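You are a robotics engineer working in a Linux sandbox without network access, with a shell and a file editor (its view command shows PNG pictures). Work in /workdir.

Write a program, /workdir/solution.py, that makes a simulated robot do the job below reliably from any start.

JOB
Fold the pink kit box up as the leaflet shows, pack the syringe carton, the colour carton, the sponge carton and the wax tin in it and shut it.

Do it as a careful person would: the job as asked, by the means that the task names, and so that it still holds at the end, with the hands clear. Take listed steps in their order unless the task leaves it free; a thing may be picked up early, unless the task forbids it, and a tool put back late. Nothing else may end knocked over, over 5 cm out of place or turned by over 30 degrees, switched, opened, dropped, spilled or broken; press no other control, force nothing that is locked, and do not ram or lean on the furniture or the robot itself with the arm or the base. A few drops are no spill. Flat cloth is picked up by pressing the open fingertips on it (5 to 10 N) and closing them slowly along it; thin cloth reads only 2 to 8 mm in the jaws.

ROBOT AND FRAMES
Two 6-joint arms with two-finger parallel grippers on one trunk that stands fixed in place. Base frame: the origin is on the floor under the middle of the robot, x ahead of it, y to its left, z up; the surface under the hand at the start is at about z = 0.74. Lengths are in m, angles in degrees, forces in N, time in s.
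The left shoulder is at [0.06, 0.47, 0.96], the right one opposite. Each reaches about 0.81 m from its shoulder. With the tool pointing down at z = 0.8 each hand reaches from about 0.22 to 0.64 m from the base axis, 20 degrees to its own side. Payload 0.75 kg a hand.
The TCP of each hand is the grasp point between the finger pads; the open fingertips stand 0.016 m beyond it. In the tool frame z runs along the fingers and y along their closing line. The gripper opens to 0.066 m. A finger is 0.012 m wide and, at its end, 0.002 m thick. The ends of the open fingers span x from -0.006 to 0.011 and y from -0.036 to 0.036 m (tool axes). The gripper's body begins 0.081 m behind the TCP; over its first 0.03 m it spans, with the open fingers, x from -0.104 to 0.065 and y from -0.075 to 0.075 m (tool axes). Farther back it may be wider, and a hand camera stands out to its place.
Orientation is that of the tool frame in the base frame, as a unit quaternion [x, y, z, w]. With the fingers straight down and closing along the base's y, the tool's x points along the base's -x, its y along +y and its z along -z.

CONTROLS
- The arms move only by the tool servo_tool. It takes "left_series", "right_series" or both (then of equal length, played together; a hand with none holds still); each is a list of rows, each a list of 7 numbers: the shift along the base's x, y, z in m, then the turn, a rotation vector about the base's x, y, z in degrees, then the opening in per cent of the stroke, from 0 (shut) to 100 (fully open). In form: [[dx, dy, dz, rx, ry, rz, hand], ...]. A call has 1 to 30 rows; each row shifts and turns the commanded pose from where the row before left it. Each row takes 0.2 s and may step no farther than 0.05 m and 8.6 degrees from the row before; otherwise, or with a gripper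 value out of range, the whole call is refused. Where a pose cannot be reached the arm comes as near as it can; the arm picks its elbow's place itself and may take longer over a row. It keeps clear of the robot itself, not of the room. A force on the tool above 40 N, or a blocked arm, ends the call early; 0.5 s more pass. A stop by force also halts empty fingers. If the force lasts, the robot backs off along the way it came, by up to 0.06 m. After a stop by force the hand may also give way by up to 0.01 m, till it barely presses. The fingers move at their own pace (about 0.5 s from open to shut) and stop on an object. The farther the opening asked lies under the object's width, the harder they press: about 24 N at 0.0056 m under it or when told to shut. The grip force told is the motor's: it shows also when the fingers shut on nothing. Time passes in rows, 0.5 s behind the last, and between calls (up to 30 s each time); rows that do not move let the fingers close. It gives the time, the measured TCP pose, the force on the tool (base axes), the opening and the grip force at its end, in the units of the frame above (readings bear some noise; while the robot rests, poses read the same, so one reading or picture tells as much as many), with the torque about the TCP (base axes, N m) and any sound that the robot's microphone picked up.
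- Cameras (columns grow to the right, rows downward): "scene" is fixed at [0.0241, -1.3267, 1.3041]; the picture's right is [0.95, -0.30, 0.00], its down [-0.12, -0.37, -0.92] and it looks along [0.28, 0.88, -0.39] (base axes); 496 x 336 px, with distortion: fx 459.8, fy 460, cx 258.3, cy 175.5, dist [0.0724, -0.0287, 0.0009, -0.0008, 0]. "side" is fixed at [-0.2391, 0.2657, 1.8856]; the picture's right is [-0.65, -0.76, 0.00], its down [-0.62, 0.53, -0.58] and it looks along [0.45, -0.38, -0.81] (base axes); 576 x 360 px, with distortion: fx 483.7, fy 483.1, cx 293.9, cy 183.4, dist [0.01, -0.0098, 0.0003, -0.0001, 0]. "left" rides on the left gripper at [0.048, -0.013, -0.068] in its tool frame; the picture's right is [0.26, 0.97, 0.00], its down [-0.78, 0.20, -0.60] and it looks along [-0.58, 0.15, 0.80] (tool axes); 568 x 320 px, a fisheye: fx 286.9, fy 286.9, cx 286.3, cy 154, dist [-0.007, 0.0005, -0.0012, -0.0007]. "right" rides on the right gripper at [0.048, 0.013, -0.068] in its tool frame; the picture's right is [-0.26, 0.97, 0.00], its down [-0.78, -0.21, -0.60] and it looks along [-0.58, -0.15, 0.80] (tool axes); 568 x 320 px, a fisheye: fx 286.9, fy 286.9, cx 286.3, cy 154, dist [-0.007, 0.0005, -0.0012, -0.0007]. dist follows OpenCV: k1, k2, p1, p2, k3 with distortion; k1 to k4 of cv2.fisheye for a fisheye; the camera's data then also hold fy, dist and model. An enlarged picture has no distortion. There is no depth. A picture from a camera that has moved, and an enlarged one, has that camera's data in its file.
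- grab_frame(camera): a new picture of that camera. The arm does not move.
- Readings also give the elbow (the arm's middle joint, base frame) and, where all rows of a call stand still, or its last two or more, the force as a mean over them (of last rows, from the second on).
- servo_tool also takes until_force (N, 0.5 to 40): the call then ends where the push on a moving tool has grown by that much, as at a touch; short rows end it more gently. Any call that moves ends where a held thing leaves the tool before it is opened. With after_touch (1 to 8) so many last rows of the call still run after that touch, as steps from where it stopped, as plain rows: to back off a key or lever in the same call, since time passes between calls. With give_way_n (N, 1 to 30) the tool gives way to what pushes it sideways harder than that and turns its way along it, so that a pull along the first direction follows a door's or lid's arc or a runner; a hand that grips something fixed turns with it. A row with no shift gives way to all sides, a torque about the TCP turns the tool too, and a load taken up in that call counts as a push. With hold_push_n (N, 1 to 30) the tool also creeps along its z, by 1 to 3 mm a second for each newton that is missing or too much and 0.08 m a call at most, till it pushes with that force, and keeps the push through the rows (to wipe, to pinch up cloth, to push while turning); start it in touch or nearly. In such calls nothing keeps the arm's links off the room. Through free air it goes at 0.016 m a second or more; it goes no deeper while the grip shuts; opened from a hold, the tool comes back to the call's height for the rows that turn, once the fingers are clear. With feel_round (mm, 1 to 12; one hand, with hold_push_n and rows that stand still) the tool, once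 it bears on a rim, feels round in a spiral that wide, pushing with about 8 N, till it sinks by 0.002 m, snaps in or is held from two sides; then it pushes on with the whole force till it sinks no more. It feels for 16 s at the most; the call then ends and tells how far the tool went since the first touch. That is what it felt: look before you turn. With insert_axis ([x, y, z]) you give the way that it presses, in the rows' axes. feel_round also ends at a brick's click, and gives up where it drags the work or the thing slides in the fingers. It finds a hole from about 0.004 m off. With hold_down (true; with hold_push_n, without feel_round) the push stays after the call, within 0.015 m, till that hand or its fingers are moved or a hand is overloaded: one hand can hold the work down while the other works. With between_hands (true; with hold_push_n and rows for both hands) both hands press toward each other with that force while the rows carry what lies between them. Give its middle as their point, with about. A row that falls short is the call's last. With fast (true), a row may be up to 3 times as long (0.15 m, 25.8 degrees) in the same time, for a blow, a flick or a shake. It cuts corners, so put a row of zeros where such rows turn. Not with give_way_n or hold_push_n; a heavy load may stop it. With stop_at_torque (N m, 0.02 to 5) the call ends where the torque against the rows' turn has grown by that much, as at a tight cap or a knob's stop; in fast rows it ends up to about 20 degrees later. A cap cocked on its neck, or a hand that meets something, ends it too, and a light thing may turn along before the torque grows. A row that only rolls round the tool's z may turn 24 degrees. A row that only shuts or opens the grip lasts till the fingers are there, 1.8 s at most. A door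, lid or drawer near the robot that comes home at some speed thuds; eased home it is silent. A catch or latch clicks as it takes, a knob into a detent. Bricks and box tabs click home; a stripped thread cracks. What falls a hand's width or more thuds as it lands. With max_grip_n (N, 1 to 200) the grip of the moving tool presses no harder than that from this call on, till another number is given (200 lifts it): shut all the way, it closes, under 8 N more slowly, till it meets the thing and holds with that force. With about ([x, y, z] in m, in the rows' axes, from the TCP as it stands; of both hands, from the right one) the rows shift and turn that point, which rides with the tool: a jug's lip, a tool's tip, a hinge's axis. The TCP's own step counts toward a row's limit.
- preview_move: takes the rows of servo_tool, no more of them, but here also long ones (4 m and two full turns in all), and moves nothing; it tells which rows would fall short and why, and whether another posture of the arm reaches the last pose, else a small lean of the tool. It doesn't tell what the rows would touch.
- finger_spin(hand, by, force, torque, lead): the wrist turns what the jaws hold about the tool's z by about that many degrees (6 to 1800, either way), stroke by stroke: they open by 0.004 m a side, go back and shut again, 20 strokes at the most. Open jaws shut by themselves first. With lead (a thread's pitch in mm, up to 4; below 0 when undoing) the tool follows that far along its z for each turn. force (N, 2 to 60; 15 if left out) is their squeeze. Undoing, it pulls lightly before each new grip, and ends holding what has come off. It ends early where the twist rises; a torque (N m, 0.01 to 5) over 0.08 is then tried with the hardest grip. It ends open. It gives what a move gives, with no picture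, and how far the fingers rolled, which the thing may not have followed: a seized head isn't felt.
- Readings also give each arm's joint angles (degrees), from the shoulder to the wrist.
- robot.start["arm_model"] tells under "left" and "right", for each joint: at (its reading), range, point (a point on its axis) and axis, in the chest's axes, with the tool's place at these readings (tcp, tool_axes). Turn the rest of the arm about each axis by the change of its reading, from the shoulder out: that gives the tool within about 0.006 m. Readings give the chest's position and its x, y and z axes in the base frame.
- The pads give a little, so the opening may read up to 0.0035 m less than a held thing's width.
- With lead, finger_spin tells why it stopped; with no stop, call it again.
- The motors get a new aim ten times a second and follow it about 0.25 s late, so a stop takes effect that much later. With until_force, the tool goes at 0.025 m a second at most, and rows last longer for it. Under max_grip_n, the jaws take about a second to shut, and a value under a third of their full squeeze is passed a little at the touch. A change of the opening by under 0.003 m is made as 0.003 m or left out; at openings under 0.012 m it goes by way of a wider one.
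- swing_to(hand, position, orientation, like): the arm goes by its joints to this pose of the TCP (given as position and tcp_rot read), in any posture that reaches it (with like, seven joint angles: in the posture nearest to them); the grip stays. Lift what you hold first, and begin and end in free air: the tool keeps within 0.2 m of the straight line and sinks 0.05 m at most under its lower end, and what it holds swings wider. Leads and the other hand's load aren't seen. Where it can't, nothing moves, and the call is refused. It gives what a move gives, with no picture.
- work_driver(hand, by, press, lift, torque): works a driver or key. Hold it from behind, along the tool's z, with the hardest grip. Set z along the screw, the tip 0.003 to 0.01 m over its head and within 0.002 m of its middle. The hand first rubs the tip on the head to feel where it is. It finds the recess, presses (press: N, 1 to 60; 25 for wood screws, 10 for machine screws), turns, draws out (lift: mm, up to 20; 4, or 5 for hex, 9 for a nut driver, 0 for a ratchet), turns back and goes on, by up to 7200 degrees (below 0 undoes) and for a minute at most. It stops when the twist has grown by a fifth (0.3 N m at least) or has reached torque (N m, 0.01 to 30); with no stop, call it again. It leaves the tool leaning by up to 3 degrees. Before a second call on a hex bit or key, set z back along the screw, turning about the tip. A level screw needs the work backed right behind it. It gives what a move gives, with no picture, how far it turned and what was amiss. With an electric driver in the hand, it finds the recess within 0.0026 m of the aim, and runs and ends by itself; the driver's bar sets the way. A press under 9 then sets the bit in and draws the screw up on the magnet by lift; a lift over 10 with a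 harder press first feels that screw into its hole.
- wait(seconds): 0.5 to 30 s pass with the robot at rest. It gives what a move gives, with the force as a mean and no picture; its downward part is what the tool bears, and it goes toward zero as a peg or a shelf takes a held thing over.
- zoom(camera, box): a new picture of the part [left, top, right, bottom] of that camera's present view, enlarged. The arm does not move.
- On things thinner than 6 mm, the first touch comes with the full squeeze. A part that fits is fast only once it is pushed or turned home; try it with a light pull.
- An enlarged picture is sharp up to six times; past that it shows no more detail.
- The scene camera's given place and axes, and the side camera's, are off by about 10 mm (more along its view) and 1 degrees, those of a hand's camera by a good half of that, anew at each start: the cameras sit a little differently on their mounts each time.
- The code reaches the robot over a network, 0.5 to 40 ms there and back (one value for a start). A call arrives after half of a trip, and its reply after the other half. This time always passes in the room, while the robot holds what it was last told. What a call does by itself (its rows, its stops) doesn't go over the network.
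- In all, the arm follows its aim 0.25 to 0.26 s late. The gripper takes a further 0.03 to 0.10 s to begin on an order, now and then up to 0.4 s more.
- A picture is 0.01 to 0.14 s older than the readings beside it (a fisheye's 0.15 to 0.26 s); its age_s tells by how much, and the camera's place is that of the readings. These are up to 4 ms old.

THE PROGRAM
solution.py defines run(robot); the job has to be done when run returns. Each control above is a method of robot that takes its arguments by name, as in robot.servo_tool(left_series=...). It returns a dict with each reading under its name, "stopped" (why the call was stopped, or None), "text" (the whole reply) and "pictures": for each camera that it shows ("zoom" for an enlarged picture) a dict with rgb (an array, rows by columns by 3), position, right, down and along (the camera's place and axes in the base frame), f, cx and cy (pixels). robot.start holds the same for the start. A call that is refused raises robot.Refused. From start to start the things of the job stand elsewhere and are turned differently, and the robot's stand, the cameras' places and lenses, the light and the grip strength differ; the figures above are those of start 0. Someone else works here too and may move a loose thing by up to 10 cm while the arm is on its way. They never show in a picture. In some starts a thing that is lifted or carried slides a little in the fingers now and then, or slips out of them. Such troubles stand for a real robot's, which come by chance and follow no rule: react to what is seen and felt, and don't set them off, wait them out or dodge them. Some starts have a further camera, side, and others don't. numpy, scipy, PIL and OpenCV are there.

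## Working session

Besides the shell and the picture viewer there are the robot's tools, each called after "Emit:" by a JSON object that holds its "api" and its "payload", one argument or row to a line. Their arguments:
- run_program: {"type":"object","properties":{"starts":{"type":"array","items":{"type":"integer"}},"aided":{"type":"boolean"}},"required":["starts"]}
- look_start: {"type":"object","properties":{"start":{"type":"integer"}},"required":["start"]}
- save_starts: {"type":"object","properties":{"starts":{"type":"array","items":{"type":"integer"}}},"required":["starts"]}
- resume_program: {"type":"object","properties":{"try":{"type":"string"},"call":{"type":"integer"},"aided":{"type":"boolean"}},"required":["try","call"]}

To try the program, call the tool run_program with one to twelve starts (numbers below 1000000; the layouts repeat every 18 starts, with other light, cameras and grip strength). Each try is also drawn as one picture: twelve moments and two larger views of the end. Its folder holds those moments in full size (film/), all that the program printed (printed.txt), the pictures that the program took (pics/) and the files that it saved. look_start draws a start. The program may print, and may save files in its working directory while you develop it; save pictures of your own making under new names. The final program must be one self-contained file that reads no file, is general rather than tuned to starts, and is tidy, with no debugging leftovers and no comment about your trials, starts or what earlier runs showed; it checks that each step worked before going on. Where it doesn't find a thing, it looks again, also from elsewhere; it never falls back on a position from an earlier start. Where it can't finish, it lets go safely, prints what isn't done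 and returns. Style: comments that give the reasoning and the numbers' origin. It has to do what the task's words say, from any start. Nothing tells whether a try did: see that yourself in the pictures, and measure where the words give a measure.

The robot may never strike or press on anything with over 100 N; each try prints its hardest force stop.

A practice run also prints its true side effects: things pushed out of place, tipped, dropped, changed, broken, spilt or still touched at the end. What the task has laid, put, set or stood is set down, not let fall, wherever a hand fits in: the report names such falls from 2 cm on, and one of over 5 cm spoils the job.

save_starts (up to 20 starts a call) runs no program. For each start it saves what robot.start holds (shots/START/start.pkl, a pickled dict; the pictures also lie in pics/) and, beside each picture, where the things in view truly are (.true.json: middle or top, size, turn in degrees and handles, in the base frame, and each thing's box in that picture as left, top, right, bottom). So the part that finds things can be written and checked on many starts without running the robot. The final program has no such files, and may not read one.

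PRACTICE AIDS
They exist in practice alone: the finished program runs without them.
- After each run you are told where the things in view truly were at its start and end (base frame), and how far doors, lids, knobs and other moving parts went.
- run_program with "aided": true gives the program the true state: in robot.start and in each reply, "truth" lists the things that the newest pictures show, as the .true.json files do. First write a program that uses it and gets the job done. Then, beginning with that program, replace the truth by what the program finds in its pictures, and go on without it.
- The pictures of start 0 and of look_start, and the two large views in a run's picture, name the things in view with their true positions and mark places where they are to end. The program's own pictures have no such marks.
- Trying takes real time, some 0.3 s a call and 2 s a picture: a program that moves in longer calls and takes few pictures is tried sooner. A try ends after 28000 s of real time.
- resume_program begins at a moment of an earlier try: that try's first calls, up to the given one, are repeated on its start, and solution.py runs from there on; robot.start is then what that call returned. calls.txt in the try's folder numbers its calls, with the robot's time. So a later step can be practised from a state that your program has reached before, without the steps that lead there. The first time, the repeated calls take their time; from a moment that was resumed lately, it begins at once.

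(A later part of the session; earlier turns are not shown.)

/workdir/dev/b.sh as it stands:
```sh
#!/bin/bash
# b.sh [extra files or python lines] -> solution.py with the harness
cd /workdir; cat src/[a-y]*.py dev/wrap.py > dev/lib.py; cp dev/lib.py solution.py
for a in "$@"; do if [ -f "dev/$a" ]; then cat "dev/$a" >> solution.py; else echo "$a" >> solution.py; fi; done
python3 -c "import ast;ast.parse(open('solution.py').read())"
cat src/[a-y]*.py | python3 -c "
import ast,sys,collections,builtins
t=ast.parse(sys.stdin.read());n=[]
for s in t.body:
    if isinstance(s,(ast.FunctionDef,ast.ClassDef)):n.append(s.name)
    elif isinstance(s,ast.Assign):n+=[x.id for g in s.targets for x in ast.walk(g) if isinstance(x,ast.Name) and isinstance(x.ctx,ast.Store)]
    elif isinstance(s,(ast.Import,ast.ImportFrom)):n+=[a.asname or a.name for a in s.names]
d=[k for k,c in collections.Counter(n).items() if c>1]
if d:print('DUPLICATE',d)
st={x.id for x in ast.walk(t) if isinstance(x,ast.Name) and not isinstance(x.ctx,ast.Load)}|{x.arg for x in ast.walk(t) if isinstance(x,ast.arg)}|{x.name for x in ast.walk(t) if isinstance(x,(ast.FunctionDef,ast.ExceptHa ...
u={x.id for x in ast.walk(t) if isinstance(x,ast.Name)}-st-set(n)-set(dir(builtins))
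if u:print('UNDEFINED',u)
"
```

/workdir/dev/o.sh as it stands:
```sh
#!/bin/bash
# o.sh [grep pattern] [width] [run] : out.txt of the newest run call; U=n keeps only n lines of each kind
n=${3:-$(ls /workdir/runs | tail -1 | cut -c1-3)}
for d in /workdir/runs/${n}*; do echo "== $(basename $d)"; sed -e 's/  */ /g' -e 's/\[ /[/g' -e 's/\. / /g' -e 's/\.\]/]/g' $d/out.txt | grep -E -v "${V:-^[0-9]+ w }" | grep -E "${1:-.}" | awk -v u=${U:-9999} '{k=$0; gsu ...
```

```bash
cd /workdir; cat src/h_fold.py
```

```text
# ----------------------------------------------------------------------------------------- folding

def set_left_by(angle):
    """The angle that a crease keeps after 30 s at a larger one; the law was measured on this card."""
    return 0.632 * (angle - 10) + 1


def overfold_for(kept):
    return (kept - 1) / 0.632 + 10


LYING = 15  # below this angle the cameras cannot tell a panel from one that lies on the table


class Compass:
    """One hand raising a panel the way a pair of compasses draws an arc.

    One fingertip, the needle, holds the parent panel down at some distance from the crease. The
    other takes the panel by its free edge, and follows that edge's arc as the hand leans about the
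    needle and the jaws close. Points here are (distance beyond the crease, height).
    """

    def __init__(self, name, length, along, yaw, slide=0):
        i = INDEX[name]
        self.name, self.length, self.yaw = name, length, yaw
        self.slide = slide  # how far a go may shift the whole blank toward the needle
        self.away, self.tangent = AWAY[i], -AXIS[i]
        self.origin = self.away * (self.away @ PIVOT[i]) + abs(self.tangent) * along
        self.needle = 1 if (rot(Z, yaw) @ Y) @ self.away < 0 else -1

    def pose(self, distance, lean, width, z=CARD):
        return hand(self.origin - self.away * distance + z * Z, self.yaw, lean, heading(-self.away), self.needle, width)

    def edge(self, distance, angle):
        """From the needle to the lower corner of the panel's free edge."""
        return self.length * unit(angle) + CARD / 2 * unit(angle - 90) + (distance, -CARD / 2)

    def width(self, distance, lean, angle):
        """The opening at which the other finger touches the panel: its edge, or its face."""
        if angle < lean + 84:
            edge = self.edge(distance, angle)
            return edge @ unit(lean) - 0.1 * max(0, edge @ unit(lean + 90))  # the pad is 6 degrees askew
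        normal = unit(angle - 90)
        return (CARD / 2 + normal @ (distance, -CARD / 2)) / max(unit(lean) @ normal, 0.05)

    def plan(self, start, end):
        """The needle's distance, and rows of (lean, opening, angle) as far as one go can take it."""
        flat = start < LYING
        # On a flat panel the other tip stands on the table, one thickness of card below the needle.
        lean = -2.6 if flat else float(np.clip(start - 52, -1, 20))
        # The open jaws leave 5 mm of play beside the edge.
        distance = max(d for d in np.arange(5, 42, 0.5) if self.width(d, lean, start) < OPEN - 4.8)
        held_at = self.edge(distance, start) @ unit(lean + 90)
        # Beyond 27 degrees the needle slips under a flat panel's grip. The edge may slide along the
        # pad only from a steep start: that drags at the needle, which then pierces if it leans more.
        may_slide = start >= 44
        steepest = 27 if flat else 32 if may_slide else 38
        rows = [(lean, self.width(distance, lean, start), start)]
        for angle in np.arange(start + 1, end + 0.1):
            edge = self.edge(distance, angle)
            sticking = heading(edge) - np.degrees(np.arcsin(min(1, held_at / norm(edge))))
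            if sticking > steepest and not may_slide:
                break
            lean = min(steepest, max(lean, sticking, angle - 65), lean + 1)
            # Below 12 mm the jaws move by way of a wider opening, which would stab the card.
            if self.width(distance, lean, angle) < (14.5 if may_slide else 36):
                break
            rows.append((lean, self.width(distance, lean, angle), angle))
        return distance, np.array(rows)

    def needs(self, arm):
        flat, middle, steep = (self.plan(start, 0)[0] for start in (0, 30, 60))
        return [(arm, self.pose(flat, -3, OPEN), -21 * Z), (arm, self.pose(flat, 27, 50), -21 * Z),
                (arm, self.pose(flat, -3, OPEN, 75), NO_PUSH), (arm, self.pose(middle, 38, 45), -13 * Z),
                (arm, self.pose(steep, 32, 15), -16 * Z),
                (arm, self.pose(middle, 38, OPEN) @ shift(0, 0, -20), NO_PUSH),
                (None, frame(p=-self.slide * self.away), NO_PUSH)]


def spaced(rows, count):
    return rows[np.round(np.linspace(0, len(rows) - 1, count)).astype(int)]


def ear_pose(box, name, angle, gap=0.0):
    """Tool pose and opening with the outer fingertip behind an ear that stands at an angle.

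    The tip pushes 15 mm from the ear's end and low down: pushed at its top, the ear would bend the
    side instead. The hand leans away from the box, and the jaws close across it.
    """
    i = INDEX[name]
    su, sv = np.sign(PIVOT[i, :2])
    angles = box.angles.copy()
    angles[PARENT[i]], angles[i] = min(90, angles[PARENT[i]] + 3), angle
    F = panel_frames(angles)[i]
    point = apply(F, (su * 102, sv * (abs(CORNERS[i][:, 1]).max() - 15), 0))
    point[2] = np.clip(point[2], 11, 14)
    opening = float(min(np.clip(40 - 0.3 * angle, 26, 50) + gap, OPEN))
    R = rot(Y, -su * np.clip((angle - 70) / 4, 0, 15)) @ hand((0, 0, 0), -90, 28, 90 * sv)[:3, :3]
    end = grid([-1.35, 8.5], np.sign(R[0, 1] * su) * (opening / 2 + np.array([0, 2.1])), [16]).reshape(-1, 3)
    ahead = ((end - end.mean(0)) @ R.T @ F[:3, 2]).max() + gap
    return frame(R, point - R @ end.mean(0) - ahead * F[:3, 2] * (1, 1, 0) / norm(F[:2, 2])), opening


def scoop_pose(v, z, lean, opening=OPEN):
    """The left hand before the middle of the front wall, with its lower fingertip at (v, z)."""
    return hand((0, v, z), 0, lean, 90, 1, opening)


def fork_pose(wall, slope, opening=CARD):
    """The left hand along the inner wall, 12 mm from its crease, for these angles to the table."""
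    tip = FRONT_CREASE + 53.8 * unit(wall + 1) + 12 * unit(slope) + CARD / 2 * unit(slope - 90)
    return scoop_pose(*tip, 90 - slope, opening)


def rolling_pose(wall, top, inner, along, lean, gap):
    """The left hand's pose and opening for these angles of the front's three creases.

    Its upper fingertip is on the inner wall, `along` from its crease. Its lower one is behind the
    front wall's outer face by `gap`.
    """
    slope = wall + top + inner
    upper = 47.1 * unit(wall) + 6.7 * unit(wall + top) + along * unit(slope) + CARD / 2 * unit(slope - 90)
    opening = (gap + CARD / 2 - upper @ unit(wall - 90)) / (unit(-lean) @ unit(wall - 90))
    return hand((ROLL_AT, *(FRONT_CREASE + upper)), 0, lean, 90, -1, opening), opening


def pinch_pose(opening):
    """The left hand low astride the upright front wall, its outer finger on the wall."""
    return hand((ROLL_AT, 78.1, 18), 0, 0, 90, 1, opening)


def front_pin(u):
    """Where the right hand holds the base: in line with a push at u, or the box would turn."""
    return hand((u * 0.9, -15, 0), -90, 25, -90)


FRONT_CREASE = np.array([76.6, CARD / 2])
ROLL_AT, PRESS_AT = 54, -57  # u of the two hands on the front wall: over its tabs, clear of each other
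# The arguments of rolling_pose as the inner wall is rolled over, and the force (v, z) that creases
# of about 0.28 N m ask for. The wall stays some degrees short of upright while the inner wall
# passes over the ears: pushed in by the wall, they would jam it.
ROLLING = ((60, 6, 80, 37, 46, 10, -2, -1), (72, 9, 96, 37, 32, 3, -2, -3), (80, 11, 108, 37, 18, 0, -1, -4),
           (84, 11, 118, 38, 8, 0, 0, -4), (87, 12, 128, 39, 3, 0, 0, -4), (89, 13, 136, 41, 0, 0, 0, -4))
INNER_WALL = Compass('inner wall', 44, 0, 0)
EAR_GAP = 21  # the top of a side at 78 degrees stands out by 10 mm; the finger must pass it
EAR_PIN = {'back': hand((0, 55, 0), 0, 30, 90), 'front': hand((0, -45, 0), 0, 30, -90)}
WALL_PRESS = hand((PRESS_AT, 72, 0), 90, 20, 180)


class Folder(Mover):
    """The leaflet's steps up to the wings and the flap."""

    def needle_share(self, arm, compass):
        """What part of the downward force the needle bears, by the moment about the TCP."""
        R = self.box.pose[:3, :3]
        moment, force = 1000 * arm.reading('moment') @ R, arm.reading('wrist_force') @ R
        return 0.5 + (moment @ compass.tangent + 16 * force @ compass.away) / max(force[2], 8) / max(arm.width, 20)

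    def draw_arc(self, arm, compass, end, seconds):
        """One go of the compass from the panel's present angle. Returns the angle reached."""
        box, name = self.box, compass.name
        start = max(box[name], 0)
        distance, rows = compass.plan(start, end)
        lean, force = (-3.0, 20) if start < LYING else (rows[0, 0], 17 if start < 45 else 13)
        self.hover(arm, compass.pose(distance, lean, OPEN, 28 + compass.length * unit(min(start, 90))[1]), OPEN)
        if abs(box[name] - start) > 4:
            return None
        if start >= LYING:
            self.work(arm, compass.pose(distance - 4, lean, OPEN, 11))
        arm.finger = compass.needle
        self.press(arm, lambda z: compass.pose(distance, lean, OPEN, z), force,
                   sideways=-(4 if start < LYING else 2) * compass.away)
        reached = (self.lift_edge if start < LYING else self.push_edge)(arm, compass, distance, rows, lean, force)
        self.rig.wait(seconds)
        self.release(arm)
        leave = box.pose @ compass.pose(distance + 15, min(rows[-1, 0], 25), OPEN, 62)
        arm.reach([arm.pose @ shift(0, 0, -20), leave], OPEN)
        return reached

    def lift_edge(self, arm, compass, distance, rows, lean, force):
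        """Lifts a flat panel by the friction on its cut edge."""
        def stand():
            # The robot presses no deeper while the jaws shut, so the force must settle beforehand.
            self.work(arm, [compass.pose(distance, lean, OPEN - 2)] * 5, **holding(force))

        # Both tips have to be down, the needle bearing the most; that changes within half a degree.
        stand()
        for way, tries in ((-1, 5), (1, 6)):
            for _ in range(tries):
                if (self.needle_share(arm, compass) - 0.7) * way > 0:
                    break
                lean += 0.5 * way
                stand()
        self.work(arm, [compass.pose(distance, lean, OPEN - k) for k in (2, 3, 4, 5, 5, 5, 5)], 30,
                  max_grip_n=14, **holding(force))
        # Friction barely matches the crease at 15 to 30 degrees; pauses there let the crease give.
        # Later the grip is eased, or it would draw the leaning needle along.
        reached = 0
        for part, grip in zip(np.split(spaced(rows, 18), (6, 9, 12)), (14, 14, 13, 10)):
            self.work(arm, [compass.pose(distance, tilt + lean + 2.6, width) for tilt, width, _ in part],
                      max_grip_n=grip, **holding(force, 15))
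            if arm.width < 35:
                break
            reached = part[-1, 2]
            self.rig.wait(12)
        return reached

    def push_edge(self, arm, compass, distance, rows, lean, force):
        """Takes a raised panel farther."""
        start = rows[0, 2]
        path = np.r_[np.linspace((lean, OPEN, start), rows[0], 4)[[1, 2, 3, 3]],
                     spaced(rows, min(36, len(rows) // 3 + 2))]
        # The pads give by about 1.5 mm. A shallow panel is lifted by friction, which takes more.
        squeeze, limit = (4.5, 10) if start < 22 else (1.5, 15)
        # A leaning tip pierces the card from about 25 N, so it presses less as the lean grows.
        for low, high, most in ((-5, 20, force), (20, 33, 13), (33, 46, 9)):
            part = path[(low <= path[:, 0]) & (path[:, 0] < high)]
            poses = [compass.pose(distance, tilt, width) for tilt, width, _ in part]
            if poses and self.work(arm, poses, part[:, 1] - squeeze, (1 - most) * Z, step=50, turn=8,
                                   max_grip_n=limit, **holding(most, part[-1, 0])):
                break
        return rows[-1, 2]

    def raise_panel(self, compass, least, aim, most):
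        """Overfolds a panel until it stays at `least` or more, aiming at `aim`, never past `most`."""
        box, name, arm = self.box, compass.name, self.right
        end = overfold_for(aim)
        for _ in range(14):
            if box[name] >= least:
                return
            self.ensure(compass.needs(arm))
            self.park(self.left)
            start = box[name]
            reached = self.draw_arc(arm, compass, min(end, most), 10 if start < 27 else 30)
            if reached is None:
                continue
            box.expect(name, max(start, set_left_by(reached) - 4), 12)
            # Folded this far, a side presses its ears on the flat walls, which splays them.
            for ear in (NAMES[i] for i in np.flatnonzero(PARENT == INDEX[name]) if reached > 140):
                box.expect(ear, min(box[ear], -10), 12)
            self.observe(arm, name, within=2.5 if reached > 110 else 6)
            # From a shallow start the needle slides up to the crease, and the go falls short.
            if reached > min(end, most) - 2 and start > 55:
                end += np.clip((aim - box[name]) / 0.632, 0, 14)
        if box[name] < least - 4:
            raise Trouble('the %s stays at %.0f degrees' % (name, box[name]))

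    def fold_sides(self):
        """Leaflet, step 2. The window is narrow: the inner wall must pass between the sides, and
        a side that leans outward lifts its ears into the front wall's fold.
        """
        # Each go shifts the blank toward the needle, so the far side first takes it off the leaflet.
        for name in ('far side', 'near side'):
            self.raise_panel(Compass(name, 46.7, 0, 90, 30), 85, 91, 160)

    def ear_needs(self):
        needs = [(self.left, EAR_PIN['back'], -20 * Z), (self.right, EAR_PIN['front'], -20 * Z)]
        for end, part, angle in itertools.product(('near', 'far'), ('back', 'front'), (-14, 60, 160)):
            M, _ = ear_pose(STANDING, '%s %s ear' % (end, part), angle, EAR_GAP * (angle < 0))
            needs.append((self.right if part == 'back' else self.left, M, NO_PUSH))
        return needs

    def pin(self, arm, M, force, lean):
        """Holds the base down with shut fingers, so that the other hand can push the box."""
        self.hover(arm, shift(0, 0, 75) @ M, OPEN)
        arm.reach(self.box.pose @ shift(0, 0, 60) @ M, 0)
        self.press(arm, lambda z: shift(0, 0, z + 1) @ M, force, lean)

    def sweep_ear(self, arm, name, end):
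        box = self.box
        start = box[name]
        M, opening = ear_pose(box, name, start, EAR_GAP)
        self.hover(arm, shift(0, 0, 60) @ M, opening)
        arm.reach(box.pose @ ear_pose(box, name, start, EAR_GAP)[0], step=15, within=2.5)
        poses, openings = zip(*(ear_pose(box, name, a) for a in np.linspace(start, end, int((end - start) / 8) + 2)))
        stopped = self.work(arm, poses, openings)
        for _ in range(0 if stopped else 3):
            arm.make_up()
        self.rig.wait(30)
        back = [ear_pose(box, name, a)[0] for a in np.linspace(end, set_left_by(end) - 22, 8)]
        arm.trim = np.zeros(3)
        self.work(arm, back)
        arm.reach(box.pose @ shift(0, 0, 60) @ back[-1])

    def fold_ears(self):
        """Leaflet, step 3. The front ears must not stand in the way of the inner wall, and the back
        ears not in the way of the back wall.
        """
        box = self.box
        for part, arm, least, aim in (('back', self.right, 88, 94), ('front', self.left, 84, 88)):
            names = [name for name in ('near %s ear' % part, 'far %s ear' % part) if box[name] < least]
            if not names:
                continue
            self.ensure(self.ear_needs() + self.front_needs())
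            self.park(arm)
            self.pin(self.other(arm), EAR_PIN[part], 18, 30)
            for name in names:
                end = overfold_for(aim) - 3
                self.observe(arm, name)
                for _ in range(4):
                    self.sweep_ear(arm, name, end)
                    box.expect(name, set_left_by(end) - 3, 12)
                    self.observe(arm, name)
                    if box[name] >= least:
                        break
                    end = min(end + np.clip((aim - box[name]) / 0.632, 0, 12), 172)
                if box[name] < least - 5:
                    raise Trouble('the %s stays at %.0f degrees' % (name, box[name]))
            self.lift_off(self.other(arm))

    def front_needs(self):
        left, right = self.left, self.right
        return INNER_WALL.needs(left)[:3] + [
            (left, scoop_pose(183, 4, 45), NO_PUSH), (left, scoop_pose(77, 42, 58), -8 * Y),
            (left, fork_pose(0, 112), -8 * Z), (left, fork_pose(55, 108), -5 * Y),
            (left, rolling_pose(*ROLLING[3][:6])[0], -9 * Z), (left, pinch_pose(10), -9 * Z),
            (right, front_pin(0), -19 * Z), (right, front_pin(ROLL_AT), -19 * Z),
            (right, shift(0, 0, 50) @ WALL_PRESS, -30 * Z), (right, shift(0, 0, 90) @ WALL_PRESS, NO_PUSH)]

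    def front_locked(self):
        """Unless its tabs hold it, the front wall springs back to 60 degrees or so."""
        return self.box['front wall'] > 82 and self.box['wall top'] + self.box['inner wall'] > 160

    def observe_front(self, wall, top, inner, doubt, top_doubt):
        """The wall's top is too narrow to be measured well, so its angle is mostly taken as given."""
        self.box.expect('front wall', wall, doubt)
        self.box.expect('wall top', top, top_doubt)
        self.box.expect('inner wall', inner, doubt)
        self.observe(self.left, 'front wall', within=4)

    def crease_inner_wall(self):
        """Bends the inner wall's own crease beforehand, and leaves the front wall half raised.

        Of two fresh creases in a row the first takes all the bend, and the tabs would then strike
        the base short of their slots. Pressed on the table, the first one is spared.
        """
        box, left = self.box, self.left
        if box['front wall'] < 8:
            # The edge of a flat panel has to be lifted before a finger goes under it.
            self.park(self.right)
            box.expect('inner wall', 0, 0.5)
            self.draw_arc(left, INNER_WALL, 90, 1)
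            box.expect('inner wall', 12, 4)
        self.pin(self.right, front_pin(0), 17, 25)
        self.hover(left, scoop_pose(185, 55, 45), OPEN)
        left.finger = 1
        left.reach(box.pose @ scoop_pose(184, 3.5, 45), within=1)
        self.work(left, [scoop_pose(170, 3.5, 45), scoop_pose(160, 7, 45), fork_pose(35, 45, OPEN)], push=(0, -2, 2),
                  step=6)
        widths = np.linspace(OPEN, CARD, 9)[1:]
        self.work(left, [fork_pose(35, 45, width) for width in widths], widths)
        left.finger = 0
        left.grip(0)
        if left.width > 1:
            self.work(left, [fork_pose(20, 55), fork_pose(0, 65)], push=-8 * Z, step=6, turn=4)
            self.work(left, [fork_pose(0, slope) for slope in (80, 95, 112)], turn=4)
            self.rig.wait(20)
            self.work(left, [fork_pose(10, 105), fork_pose(30, 105), fork_pose(55, 108)], push=(0, -3, 2), step=6)
            self.rig.wait(10)
            self.work(left, [fork_pose(42, 98), fork_pose(28, 88)], push=NO_PUSH, step=6)
            expected = (28, 2, 56)
        else:
            expected = (10, 0, 9)
        left.grip(30, rows=3)
        left.reach(left.pose @ shift(0, 0, -55), step=12)
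        self.observe_front(*expected, 12, 2)

    def stand_front_wall(self):
        """Gets the lower finger under the half raised wall, and pushes it 41 mm from its crease."""
        box, left = self.box, self.left
        if not self.right.load.any():
            self.pin(self.right, front_pin(0), 17, 25)
        self.hover(left, scoop_pose(185, 65, 45), OPEN)
        left.finger = 1
        left.reach(box.pose @ scoop_pose(125, 5, 45), step=12)
        way = [scoop_pose(*(FRONT_CREASE + 41 * unit(a) + CARD / 2 * unit(a - 90)), lean)
               for a, lean in ((33, 48), (50, 52), (65, 56), (80, 58), (92, 58))]
        if not self.work(left, way, push=-5 * Y, step=6):
            left.make_up()
            self.rig.wait(25)
        left.trim = np.zeros(3)
        self.work(left, [scoop_pose(100, 36, 55), scoop_pose(118, 32, 52), scoop_pose(180, 82, 50)], push=NO_PUSH,
                  step=10)
        left.finger = 0
        self.observe_front(48, box['wall top'], box['inner wall'], 10, 2)

    def raise_front(self):
        """Leaflet, step 4."""
        box = self.box
        for _ in range(6):
            creased = box['wall top'] + box['inner wall'] > 35
            if creased and box['front wall'] > 40:
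                break
            if not self.right.load.any():
                self.ensure(self.front_needs())
            if creased:
                self.stand_front_wall()
            else:
                self.crease_inner_wall()
        else:
            raise Trouble('the front wall stays at %.0f degrees' % box['front wall'])
        if self.right.load.any():
            self.lift_off(self.right)

    def roll_front(self):
        """Leaflet, step 5: the left hand rolls the inner wall over the ears and pinches it to the
        front wall; the right hand presses on their top until the tabs click into their slots.
        """
        box, left, right = self.box, self.left, self.right
        if self.front_locked():
            return box.lock_front()
        self.ensure(self.front_needs())
        self.park(left)
        self.pin(right, front_pin(ROLL_AT), 17, 25)
        wall, top, inner = box['front wall'], box['wall top'], box['inner wall']
        rows = [(a, *((b, c) if b + c > top + inner else (top, inner)), *rest)
                for a, b, c, *rest in ROLLING if a > min(wall, 80)]
        M, opening = rolling_pose(wall, top, inner - 18, 37, rows[0][4], 16)
        self.hover(left, shift(0, 0, 50) @ M, OPEN)
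        left.finger = -1
        left.reach(box.pose @ M, opening, within=2)
        for row in rows:
            M, opening = rolling_pose(*row[:6])
            if self.work(left, M, [opening - 1.5], (0, *row[6:]), step=6, turn=4):
                raise Trouble('the inner wall jammed')
            left.make_up(0)
        left.finger = 0
        for _ in range(4):
            # The pinch must be low to have leverage, and the jaws only slide down while they are slack.
            self.work(left, [pinch_pose(24)] * 3, 24, -3 * Z)
            for _ in range(4):
                if left.miss[2] < -1.5:
                    left.make_up(3)
            self.work(left, [pinch_pose(w) for w in (20, 16, 12, 10, 10, 10, 10)], [18, 13] + [0] * 5, NO_PUSH)
            if left.width < 10.5:  # three layers of card
                break
        left.goal, left.trim = left.pose, np.zeros(3)
        left.grip(0, 12)  # eased, so that the inner wall can slide down
        for name, angle in (('front wall', 90), ('wall top', 60), ('inner wall', 120)):
            box.expect(name, angle, 1)
        self.lift_off(right, 40)
        right.reach(box.pose @ hand((-20, -60, 100), 0, 25, -110))
        caught = any(self.press_tabs(v) for v in (0, 1.5, -1.5))
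        right.reach(box.pose @ shift(-25, -120, 110) @ WALL_PRESS)
        self.park(right)
        left.grip(30)
        self.lift_off(left)
        self.observe_front(*((90, 88, 92, 3, 3) if caught else (54, 32, 78, 20, 8)))
        if not self.front_locked():
            raise Trouble('the tabs of the inner wall did not catch')
        box.lock_front()

    def press_tabs(self, v):
        """Presses on the ridge of the pinched front wall. Tells whether both tabs clicked."""
        box, right, clicks = self.box, self.right, self.rig.clicks
        right.reach(box.pose @ shift(0, -90, 100) @ WALL_PRESS)
        box.update(right.look())
        # The left forearm passes overhead, so the right hand comes and goes low, over the box.
        low = [shift(0, v - 30, 70) @ WALL_PRESS, shift(0, v, 65) @ WALL_PRESS]
        right.reach(box.pose @ low)
        right.reach(box.pose @ shift(0, v, 59) @ WALL_PRESS, within=1)
        for z, force in ((54, 6), (53, 12), (52, 18), (51, 23), (50, 26), (49, 29), (48, 31), (48, 33)):
            stopped = self.work(right, [shift(0, v, z) @ WALL_PRESS] * 3, push=-force * Z)
            if force > 20 and not stopped and self.rig.clicks == clicks:
                self.rig.wait(10)  # the creases creep, which saves force: the robot stops at 40 N
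            slid_off = apply(right.pose, TIP)[2] < 44
            if stopped or slid_off or self.rig.clicks > clicks + 1:
                break
        if self.rig.clicks > clicks + 1:
            # The slots now hold the inner wall, and without the pinch it goes all the way down.
            box.expect('wall top', 88, 3)
            box.expect('inner wall', 92, 3)
            self.left.grip(30)
            self.work(right, [shift(0, v + 1, 49) @ WALL_PRESS] * 4, push=-28 * Z)
            self.rig.wait(20)
        self.unload(right)
        right.reach([shift(0, 0, 62 - apply(right.pose, TIP)[2]) @ right.pose, box.pose @ low[0]])
        return self.rig.clicks > clicks + 1

    def fold_wings(self):
        """Leaflet, step 6. The wings must pass inside the sides. The flap is left springy: it is
        its pressure on the front wall that keeps the lid shut.
        """
        for name in ('far wing', 'near wing'):
            self.raise_panel(Compass(name, 39, -205, 90, 15), 91, 97, 170)
        self.raise_panel(Compass('flap', 37.5, 0, 0), 52, 61, 115)


STANDING = Box()
STANDING.angles[[INDEX['near side'], INDEX['far side']]] = 90
```

```bash
cd /workdir; dev/b.sh; ls runs/094_start201; cat runs/094_start201/printed.txt | head -5
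```

```text
calls.txt
film
film.png
pics
printed.txt
solution.py
The box is packed and shut.
```

Emit:
{"api": "run_program", "payload": {
  "starts": [200,201,204,211],
  "aided": true
}}

```text
start 200: the program ran to its end; ended at 1914 s after 721 calls; force stops 3, the hardest at 40 N; side effects: none; picture: runs/095_start200/film.png
truly, at the start (base frame, m): pink kit box middle [0.343, -0.167, 0.741], turned -150.0 degrees; syringe carton middle [0.519, 0.048, 0.749], turned -4.0 degrees; pink kit box inside top [0.343, -0.168, 0.743], turned -150.0 degrees; colour carton middle [0.516, 0.186, 0.749], turned -10.0 degrees; sponge carton middle [0.302, 0.185, 0.749], turned 41.0 degrees; wax tin middle [0.332, 0.087, 0.749], turned 174.0 degrees; pink kit box front wall middle [0.292, -0.08, 0.741], turned to -0.0 degrees (shut 90.0, open 0.0); pink kit box wall top middle [0.278, -0.057, 0.741], turned to -0.0 degrees (shut 90.0, open 0.0); pink kit box inner wall middle [0.265, -0.034, 0.741], turned to 0.0 degrees (shut 90.0, open 0.0); pink kit box right front ear middle [0.192, -0.136, 0.741], turned to -0.0 degrees (shut 90.0, open 0.0); pink kit box right side middle [0.243, -0.225, 0.741], turned to 0.0 degrees (shut 90.0, open 0.0); pink kit box left front ear middle [0.39, -0.02, 0.741], turned to -0.0 degrees (shut 90.0, open 0.0); pink kit box left side middle [0.442, -0.108, 0.741], turned to 0.0 degrees (shut 90.0, open 0.0); pink kit box back wall middle [0.393, -0.253, 0.741], turned to -0.0 degrees (shut 90.0, open 0.0); pink kit box right back ear middle [0.294, -0.311, 0.741], turned to 0.0 degrees (shut 90.0, open 0.0); pink kit box left back ear middle [0.492, -0.195, 0.741], turned to 0.0 degrees (shut 90.0, open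 0.0)
truly, at the end (base frame, m): pink kit box middle [0.389, -0.033, 0.742], turned -177.0 degrees; syringe carton middle [0.385, 0.362, 0.749], turned 0.0 degrees; pink kit box inside top [0.389, -0.035, 0.743], turned -177.0 degrees; colour carton middle [0.361, 0.277, 0.749], turned -90.0 degrees; sponge carton middle [0.268, 0.219, 0.749], turned 1.0 degrees; wax tin middle [0.276, 0.303, 0.749], turned 143.0 degrees; pink kit box lid flap middle [0.402, -0.319, 0.742], turned to 0.0 degrees (shut 90.0, open 0.0); pink kit box right lid wing middle [0.293, -0.236, 0.742], turned to 0.0 degrees (shut 90.0, open 0.0); pink kit box lid middle [0.398, -0.228, 0.741], turned to 0.0 degrees (shut 90.0, open 0.0); pink kit box inner wall middle [0.385, 0.062, 0.805], turned to 63.3 degrees (shut 90.0, open 0.0); pink kit box wall top middle [0.384, 0.073, 0.783], turned to 4.5 degrees (shut 90.0, open 0.0); pink kit box right back ear middle [0.324, -0.109, 0.768], turned to 91.2 degrees (shut 90.0, open 0.0); pink kit box left lid wing middle [0.503, -0.226, 0.742], turned to 0.2 degrees (shut 90.0, open 0.0); pink kit box back wall middle [0.394, -0.133, 0.741], turned to -0.0 degrees (shut 90.0, open 0.0); pink kit box right front ear middle [0.32, 0.039, 0.769], turned to 85.3 degrees (shut 90.0, open 0.0); pink kit box front wall middle [0.385, 0.057, 0.761], turned to 54.1 degrees (shut 90.0, open 0.0)
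truly, parts that move: pink kit box front wall turns from 90 (shut) to 0 (open) degrees: -0 at the start, -0.1 to 94.4 on the way, 54.1 at the end; pink kit box wall top turns from 90 (shut) to 0 (open) degrees: -0 at the start, -0 to 15 on the way, 4.5 at the end; pink kit box inner wall turns from 90 (shut) to 0 (open) degrees: 0 at the start, 0 to 107.1 on the way, 63.3 at the end; pink kit box right front ear turns from 90 (shut) to 0 (open) degrees: -0 at the start, -24.8 to 154.1 on the way, 85.3 at the end; pink kit box right side turns from 90 (shut) to 0 (open) degrees: 0 at the start, 0 to 146.7 on the way, 82.1 at the end; pink kit box left front ear turns from 90 (shut) to 0 (open) degrees: -0 at the start, -0 to 144.4 on the way, 86.3 at the end; pink kit box left side turns from 90 (shut) to 0 (open) degrees: 0 at the start, 0 to 123.8 on the way, 73.5 at the end; pink kit box back wall turns from 90 (shut) to 0 (open) degrees: -0 at the start, -0.6 to 0.7 on the way, -0 at the end
roll front: the inner wall jammed
roll front: the left camera did not make out the inner wall
roll front: the inner wall jammed
roll front: the inner wall jammed

start 201: the program ran to its end; ended at 2776 s after 1003 calls; force stops 0; side effects: none; picture: runs/095_start201/film.png
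truly, at the start (base frame, m): pink kit box middle [0.436, -0.136, 0.741], turned 171.0 degrees; syringe carton middle [0.522, 0.236, 0.749], turned -140.0 degrees; pink kit box inside top [0.436, -0.138, 0.743], turned 171.0 degrees; colour carton middle [0.411, 0.23, 0.749], turned 2.0 degrees; sponge carton middle [0.37, 0.134, 0.749], turned 133.0 degrees; wax tin middle [0.267, 0.235, 0.749], turned 0.0 degrees; pink kit box right front ear middle [0.338, -0.018, 0.741], turned to -0.0 degrees (shut 90.0, open 0.0); pink kit box right side middle [0.323, -0.119, 0.741], turned to 0.0 degrees (shut 90.0, open 0.0); pink kit box inner wall middle [0.46, 0.015, 0.741], turned to 0.0 degrees (shut 90.0, open 0.0); pink kit box wall top middle [0.456, -0.011, 0.741], turned to -0.0 degrees (shut 90.0, open 0.0); pink kit box right back ear middle [0.307, -0.217, 0.741], turned to 0.0 degrees (shut 90.0, open 0.0); pink kit box front wall middle [0.452, -0.037, 0.741], turned to -0.0 degrees (shut 90.0, open 0.0); pink kit box back wall middle [0.421, -0.236, 0.741], turned to -0.0 degrees (shut 90.0, open 0.0); pink kit box right lid wing middle [0.302, -0.316, 0.741], turned to 0.0 degrees (shut 90.0, open 0.0); pink kit box left front ear middle [0.566, -0.053, 0.741], turned to -0.0 degrees (shut 90.0, open 0.0); pink kit box lid middle [0.406, -0.329, 0.741], turned to 0.0 degrees (shut 90.0, open 0.0)
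truly, at the end (base frame, m): pink kit box middle [0.359, 0.046, 0.741], turned -174.0 degrees; syringe carton middle [0.364, -0.003, 0.752], turned -175.0 degrees; pink kit box inside top [0.359, 0.044, 0.743], turned -174.0 degrees; colour carton middle [0.357, 0.065, 0.752], turned -85.0 degrees; sponge carton middle [0.41, 0.06, 0.752], turned 95.0 degrees; pink kit box wall top middle [0.352, 0.119, 0.789], turned to 88.4 degrees (shut 90.0, open 0.0); pink kit box front wall middle [0.351, 0.122, 0.765], turned to 89.4 degrees (shut 90.0, open 0.0); pink kit box right front ear middle [0.29, 0.113, 0.765], turned to 89.6 degrees (shut 90.0, open 0.0); pink kit box lid flap middle [0.353, 0.111, 0.771], turned to 87.4 degrees (shut 90.0, open 0.0); pink kit box inner wall middle [0.352, 0.115, 0.766], turned to 90.7 degrees (shut 90.0, open 0.0); pink kit box left front ear middle [0.414, 0.125, 0.765], turned to 89.6 degrees (shut 90.0, open 0.0); pink kit box lid middle [0.36, 0.039, 0.789], turned to 92.0 degrees (shut 90.0, open 0.0); pink kit box right lid wing middle [0.274, 0.034, 0.772], turned to 94.9 degrees (shut 90.0, open 0.0); pink kit box right side middle [0.268, 0.037, 0.765], turned to 90.5 degrees (shut 90.0, open 0.0); pink kit box left lid wing middle [0.444, 0.05, 0.772], turned to 95.7 degrees (shut 90.0, open 0.0); pink kit box left side middle [0.45, 0.055, 0.765], turned to 90.6 degrees (shut 90.0, open 0.0)
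truly, parts that move: pink kit box right front ear turns from 90 (shut) to 0 (open) degrees: -0 at the start, -27.9 to 151.4 on the way, 89.6 at the end; pink kit box right side turns from 90 (shut) to 0 (open) degrees: 0 at the start, 0 to 147.9 on the way, 90.5 at the end; pink kit box inner wall turns from 90 (shut) to 0 (open) degrees: 0 at the start, -0.1 to 139.4 on the way, 90.7 at the end; pink kit box wall top turns from 90 (shut) to 0 (open) degrees: -0 at the start, -0.8 to 90.5 on the way, 88.4 at the end; pink kit box right back ear turns from 90 (shut) to 0 (open) degrees: 0 at the start, -27.9 to 156.5 on the way, 89.4 at the end; pink kit box front wall turns from 90 (shut) to 0 (open) degrees: -0 at the start, -0.1 to 90.9 on the way, 89.4 at the end; pink kit box back wall turns from 90 (shut) to 0 (open) degrees: -0 at the start, -0.9 to 90.6 on the way, 87.3 at the end; pink kit box right lid wing turns from 90 (shut) to 0 (open) degrees: 0 at the start, 0 to 158.9 on the way, 94.9 at the end

start 204: the program ran to its end; ended at 3226 s after 1194 calls; force stops 0; side effects: none; picture: runs/095_start204/film.png
truly, at the start (base frame, m): pink kit box middle [0.42, -0.225, 0.741], turned -150.0 degrees; syringe carton middle [0.459, 0.181, 0.749], turned 141.0 degrees; pink kit box inside top [0.42, -0.226, 0.743], turned -150.0 degrees; colour carton middle [0.569, 0.007, 0.749], turned 97.0 degrees; sponge carton middle [0.289, 0.169, 0.749], turned 165.0 degrees; wax tin middle [0.373, 0.028, 0.749], turned -28.0 degrees; pink kit box back wall middle [0.47, -0.312, 0.741], turned to -0.0 degrees (shut 90.0, open 0.0); pink kit box right back ear middle [0.371, -0.369, 0.741], turned to 0.0 degrees (shut 90.0, open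 0.0); pink kit box lid middle [0.518, -0.394, 0.741], turned to 0.0 degrees (shut 90.0, open 0.0); pink kit box left back ear middle [0.569, -0.253, 0.741], turned to 0.0 degrees (shut 90.0, open 0.0); pink kit box right side middle [0.32, -0.283, 0.741], turned to 0.0 degrees (shut 90.0, open 0.0); pink kit box left side middle [0.519, -0.167, 0.741], turned to 0.0 degrees (shut 90.0, open 0.0); pink kit box right lid wing middle [0.429, -0.449, 0.741], turned to 0.0 degrees (shut 90.0, open 0.0); pink kit box left lid wing middle [0.61, -0.343, 0.741], turned to 0.0 degrees (shut 90.0, open 0.0); pink kit box front wall middle [0.369, -0.138, 0.741], turned to -0.0 degrees (shut 90.0, open 0.0); pink kit box wall top middle [0.355, -0.115, 0.741], turned to -0.0 degrees (shut 90.0, open 0.0)
truly, at the end (base frame, m): pink kit box middle [0.35, 0.041, 0.741], turned 180.0 degrees; syringe carton middle [0.351, -0.01, 0.752], turned 180.0 degrees; pink kit box inside top [0.35, 0.04, 0.743], turned 180.0 degrees; colour carton middle [0.349, 0.057, 0.752], turned 89.0 degrees; sponge carton middle [0.402, 0.049, 0.752], turned -91.0 degrees; wax tin middle [0.296, 0.055, 0.752], turned -88.0 degrees; pink kit box wall top middle [0.351, 0.115, 0.789], turned to 88.2 degrees (shut 90.0, open 0.0); pink kit box right front ear middle [0.288, 0.115, 0.765], turned to 89.6 degrees (shut 90.0, open 0.0); pink kit box front wall middle [0.351, 0.118, 0.765], turned to 89.4 degrees (shut 90.0, open 0.0); pink kit box lid flap middle [0.35, 0.107, 0.77], turned to 87.2 degrees (shut 90.0, open 0.0); pink kit box inner wall middle [0.35, 0.111, 0.766], turned to 91.0 degrees (shut 90.0, open 0.0); pink kit box left front ear middle [0.413, 0.115, 0.765], turned to 89.6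 degrees (shut 90.0, open 0.0); pink kit box lid middle [0.35, 0.034, 0.789], turned to 92.3 degrees (shut 90.0, open 0.0); pink kit box right lid wing middle [0.265, 0.038, 0.771], turned to 95.1 degrees (shut 90.0, open 0.0); pink kit box right side middle [0.259, 0.042, 0.765], turned to 90.4 degrees (shut 90.0, open 0.0); pink kit box left lid wing middle [0.436, 0.037, 0.771], turned to 94.6 degrees (shut 90.0, open 0.0)
truly, parts that move: pink kit box back wall turns from 90 (shut) to 0 (open) degrees: -0 at the start, -0.9 to 90.5 on the way, 87.3 at the end; pink kit box right back ear turns from 90 (shut) to 0 (open) degrees: 0 at the start, -28.5 to 152.4 on the way, 89.4 at the end; pink kit box lid turns from 90 (shut) to 0 (open) degrees: 0 at the start, -0.8 to 92.3 on the way, 92.3 at the end; pink kit box left back ear turns from 90 (shut) to 0 (open) degrees: 0 at the start, -24.4 to 154.3 on the way, 89.4 at the end; pink kit box right side turns from 90 (shut) to 0 (open) degrees: 0 at the start, 0 to 148 on the way, 90.4 at the end; pink kit box left side turns from 90 (shut) to 0 (open) degrees: 0 at the start, 0 to 146.4 on the way, 90.4 at the end; pink kit box right lid wing turns from 90 (shut) to 0 (open) degrees: 0 at the start, 0 to 159.3 on the way, 95.1 at the end; pink kit box left lid wing turns from 90 (shut) to 0 (open) degrees: 0 at the start, 0 to 158.8 on the way, 94.6 at the end

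start 211: the program ran to its end; ended at 2942 s after 1086 calls; force stops 0; side effects: none; picture: runs/095_start211/film.png
truly, at the start (base frame, m): pink kit box middle [0.32, -0.265, 0.741], turned 175.0 degrees; syringe carton middle [0.494, -0.053, 0.749], turned -146.0 degrees; pink kit box inside top [0.32, -0.267, 0.743], turned 175.0 degrees; colour carton middle [0.322, -0.03, 0.749], turned -94.0 degrees; sponge carton middle [0.246, 0.02, 0.749], turned -150.0 degrees; wax tin middle [0.384, 0.056, 0.749], turned 152.0 degrees; pink kit box left side middle [0.435, -0.275, 0.741], turned to 0.0 degrees (shut 90.0, open 0.0); pink kit box left back ear middle [0.427, -0.374, 0.741], turned to 0.0 degrees (shut 90.0, open 0.0); pink kit box back wall middle [0.312, -0.365, 0.741], turned to -0.0 degrees (shut 90.0, open 0.0); pink kit box left front ear middle [0.444, -0.173, 0.741], turned to -0.0 degrees (shut 90.0, open 0.0); pink kit box left lid wing middle [0.409, -0.471, 0.741], turned to 0.0 degrees (shut 90.0, open 0.0); pink kit box front wall middle [0.329, -0.165, 0.741], turned to -0.0 degrees (shut 90.0, open 0.0); box leaflet middle [0.66, -0.382, 0.873], turned -94.0 degrees; pink kit box lid middle [0.304, -0.46, 0.741], turned to 0.0 degrees (shut 90.0, open 0.0); pink kit box wall top middle [0.331, -0.138, 0.741], turned to -0.0 degrees (shut 90.0, open 0.0); pink kit box right side middle [0.206, -0.256, 0.741], turned to 0.0 degrees (shut 90.0, open 0.0)
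truly, at the end (base frame, m): pink kit box middle [0.36, 0.046, 0.741], turned -172.0 degrees; syringe carton middle [0.367, -0.008, 0.752], turned -172.0 degrees; pink kit box inside top [0.36, 0.044, 0.743], turned -172.0 degrees; colour carton middle [0.36, 0.059, 0.752], turned -82.0 degrees; sponge carton middle [0.409, 0.063, 0.752], turned 98.0 degrees; wax tin middle [0.31, 0.049, 0.752], turned 54.0 degrees; pink kit box wall top middle [0.35, 0.118, 0.789], turned to 89.0 degrees (shut 90.0, open 0.0); pink kit box front wall middle [0.349, 0.122, 0.765], turned to 89.4 degrees (shut 90.0, open 0.0); pink kit box right front ear middle [0.288, 0.109, 0.765], turned to 89.6 degrees (shut 90.0, open 0.0); pink kit box lid flap middle [0.351, 0.11, 0.772], turned to 87.6 degrees (shut 90.0, open 0.0); pink kit box inner wall middle [0.35, 0.115, 0.766], turned to 90.1 degrees (shut 90.0, open 0.0); pink kit box left front ear middle [0.411, 0.127, 0.765], turned to 89.6 degrees (shut 90.0, open 0.0); pink kit box lid middle [0.361, 0.038, 0.79], turned to 91.8 degrees (shut 90.0, open 0.0); pink kit box right lid wing middle [0.276, 0.029, 0.772], turned to 94.6 degrees (shut 90.0, open 0.0); pink kit box right side middle [0.27, 0.032, 0.765], turned to 89.7 degrees (shut 90.0, open 0.0); pink kit box left lid wing middle [0.446, 0.054, 0.772], turned to 91.9 degrees (shut 90.0, open 0.0)
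truly, parts that move: pink kit box left side turns from 90 (shut) to 0 (open) degrees: 0 at the start, 0 to 147 on the way, 89.8 at the end; pink kit box left back ear turns from 90 (shut) to 0 (open) degrees: 0 at the start, -27.9 to 154.7 on the way, 89.4 at the end; pink kit box back wall turns from 90 (shut) to 0 (open) degrees: -0 at the start, -0.9 to 90.6 on the way, 87.2 at the end; pink kit box left front ear turns from 90 (shut) to 0 (open) degrees: -0 at the start, -27.9 to 148 on the way, 89.6 at the end; pink kit box left lid wing turns from 90 (shut) to 0 (open) degrees: 0 at the start, 0 to 154.2 on the way, 91.9 at the end; pink kit box front wall turns from 90 (shut) to 0 (open) degrees: -0 at the start, -0.1 to 91.9 on the way, 89.4 at the end; pink kit box lid turns from 90 (shut) to 0 (open) degrees: 0 at the start, -0.9 to 91.8 on the way, 91.8 at the end; pink kit box wall top turns from 90 (shut) to 0 (open) degrees: -0 at the start, -0 to 91.1 on the way, 89 at the end
```

```bash
cd /workdir/dev; U=4 ./o.sh 'TROUBLE|EXC|FINAL|LOST|False|rake|stance|LEAFLET|END|stopped|force|out of reach' 230
```

```text
== 095_start200
611 ! servo_tool stopped in row 1 (left hand): the force on the tool passed its limit at 40 N (the readings are from after the 
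611 TROUBLE Trouble('the inner wall jammed') roll_front<attempt
631 TROUBLE Trouble('the left camera did not make out the inner wall') observe<take_stock<attempt
658 ! servo_tool stopped in row 1 (left hand): the force on the tool passed its limit at 40 N (the readings are from after the 
658 TROUBLE Trouble('the inner wall jammed') roll_front<attempt
711 ! servo_tool stopped in row 1 (left hand): the force on the tool passed its limit at 40 N (the readings are from after the 
711 TROUBLE Trouble('the inner wall jammed') roll_front<attempt
721 EXC Traceback (most recent call last):
== 095_start201
514 ! servo_tool stopped in row 3 (left hand): the held thing left the tool; the commanded pose is now the measured one
1002 END t=2773 cpu=80
1003 FINAL fw=89 wt=88 iw=91 bw=87 lid=92 flap=87 fs=91 ffe=90 fbe=92 fw=96 ns=90 nfe=90 nbe=89 nw=95
== 095_start204
1193 END t=3222 cpu=120
1194 FINAL fw=89 wt=88 iw=91 bw=87 lid=92 flap=87 fs=90 ffe=90 fbe=92 fw=95 ns=90 nfe=90 nbe=89 nw=95
== 095_start211
620 ! servo_tool stopped in row 1 (left hand): the held thing left the tool; the commanded pose is now the measured one
1085 END t=2938 cpu=96
1086 FINAL fw=89 wt=89 iw=90 bw=87 lid=92 flap=88 fs=90 ffe=90 fbe=92 fw=92 ns=90 nfe=90 nbe=89 nw=95
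```

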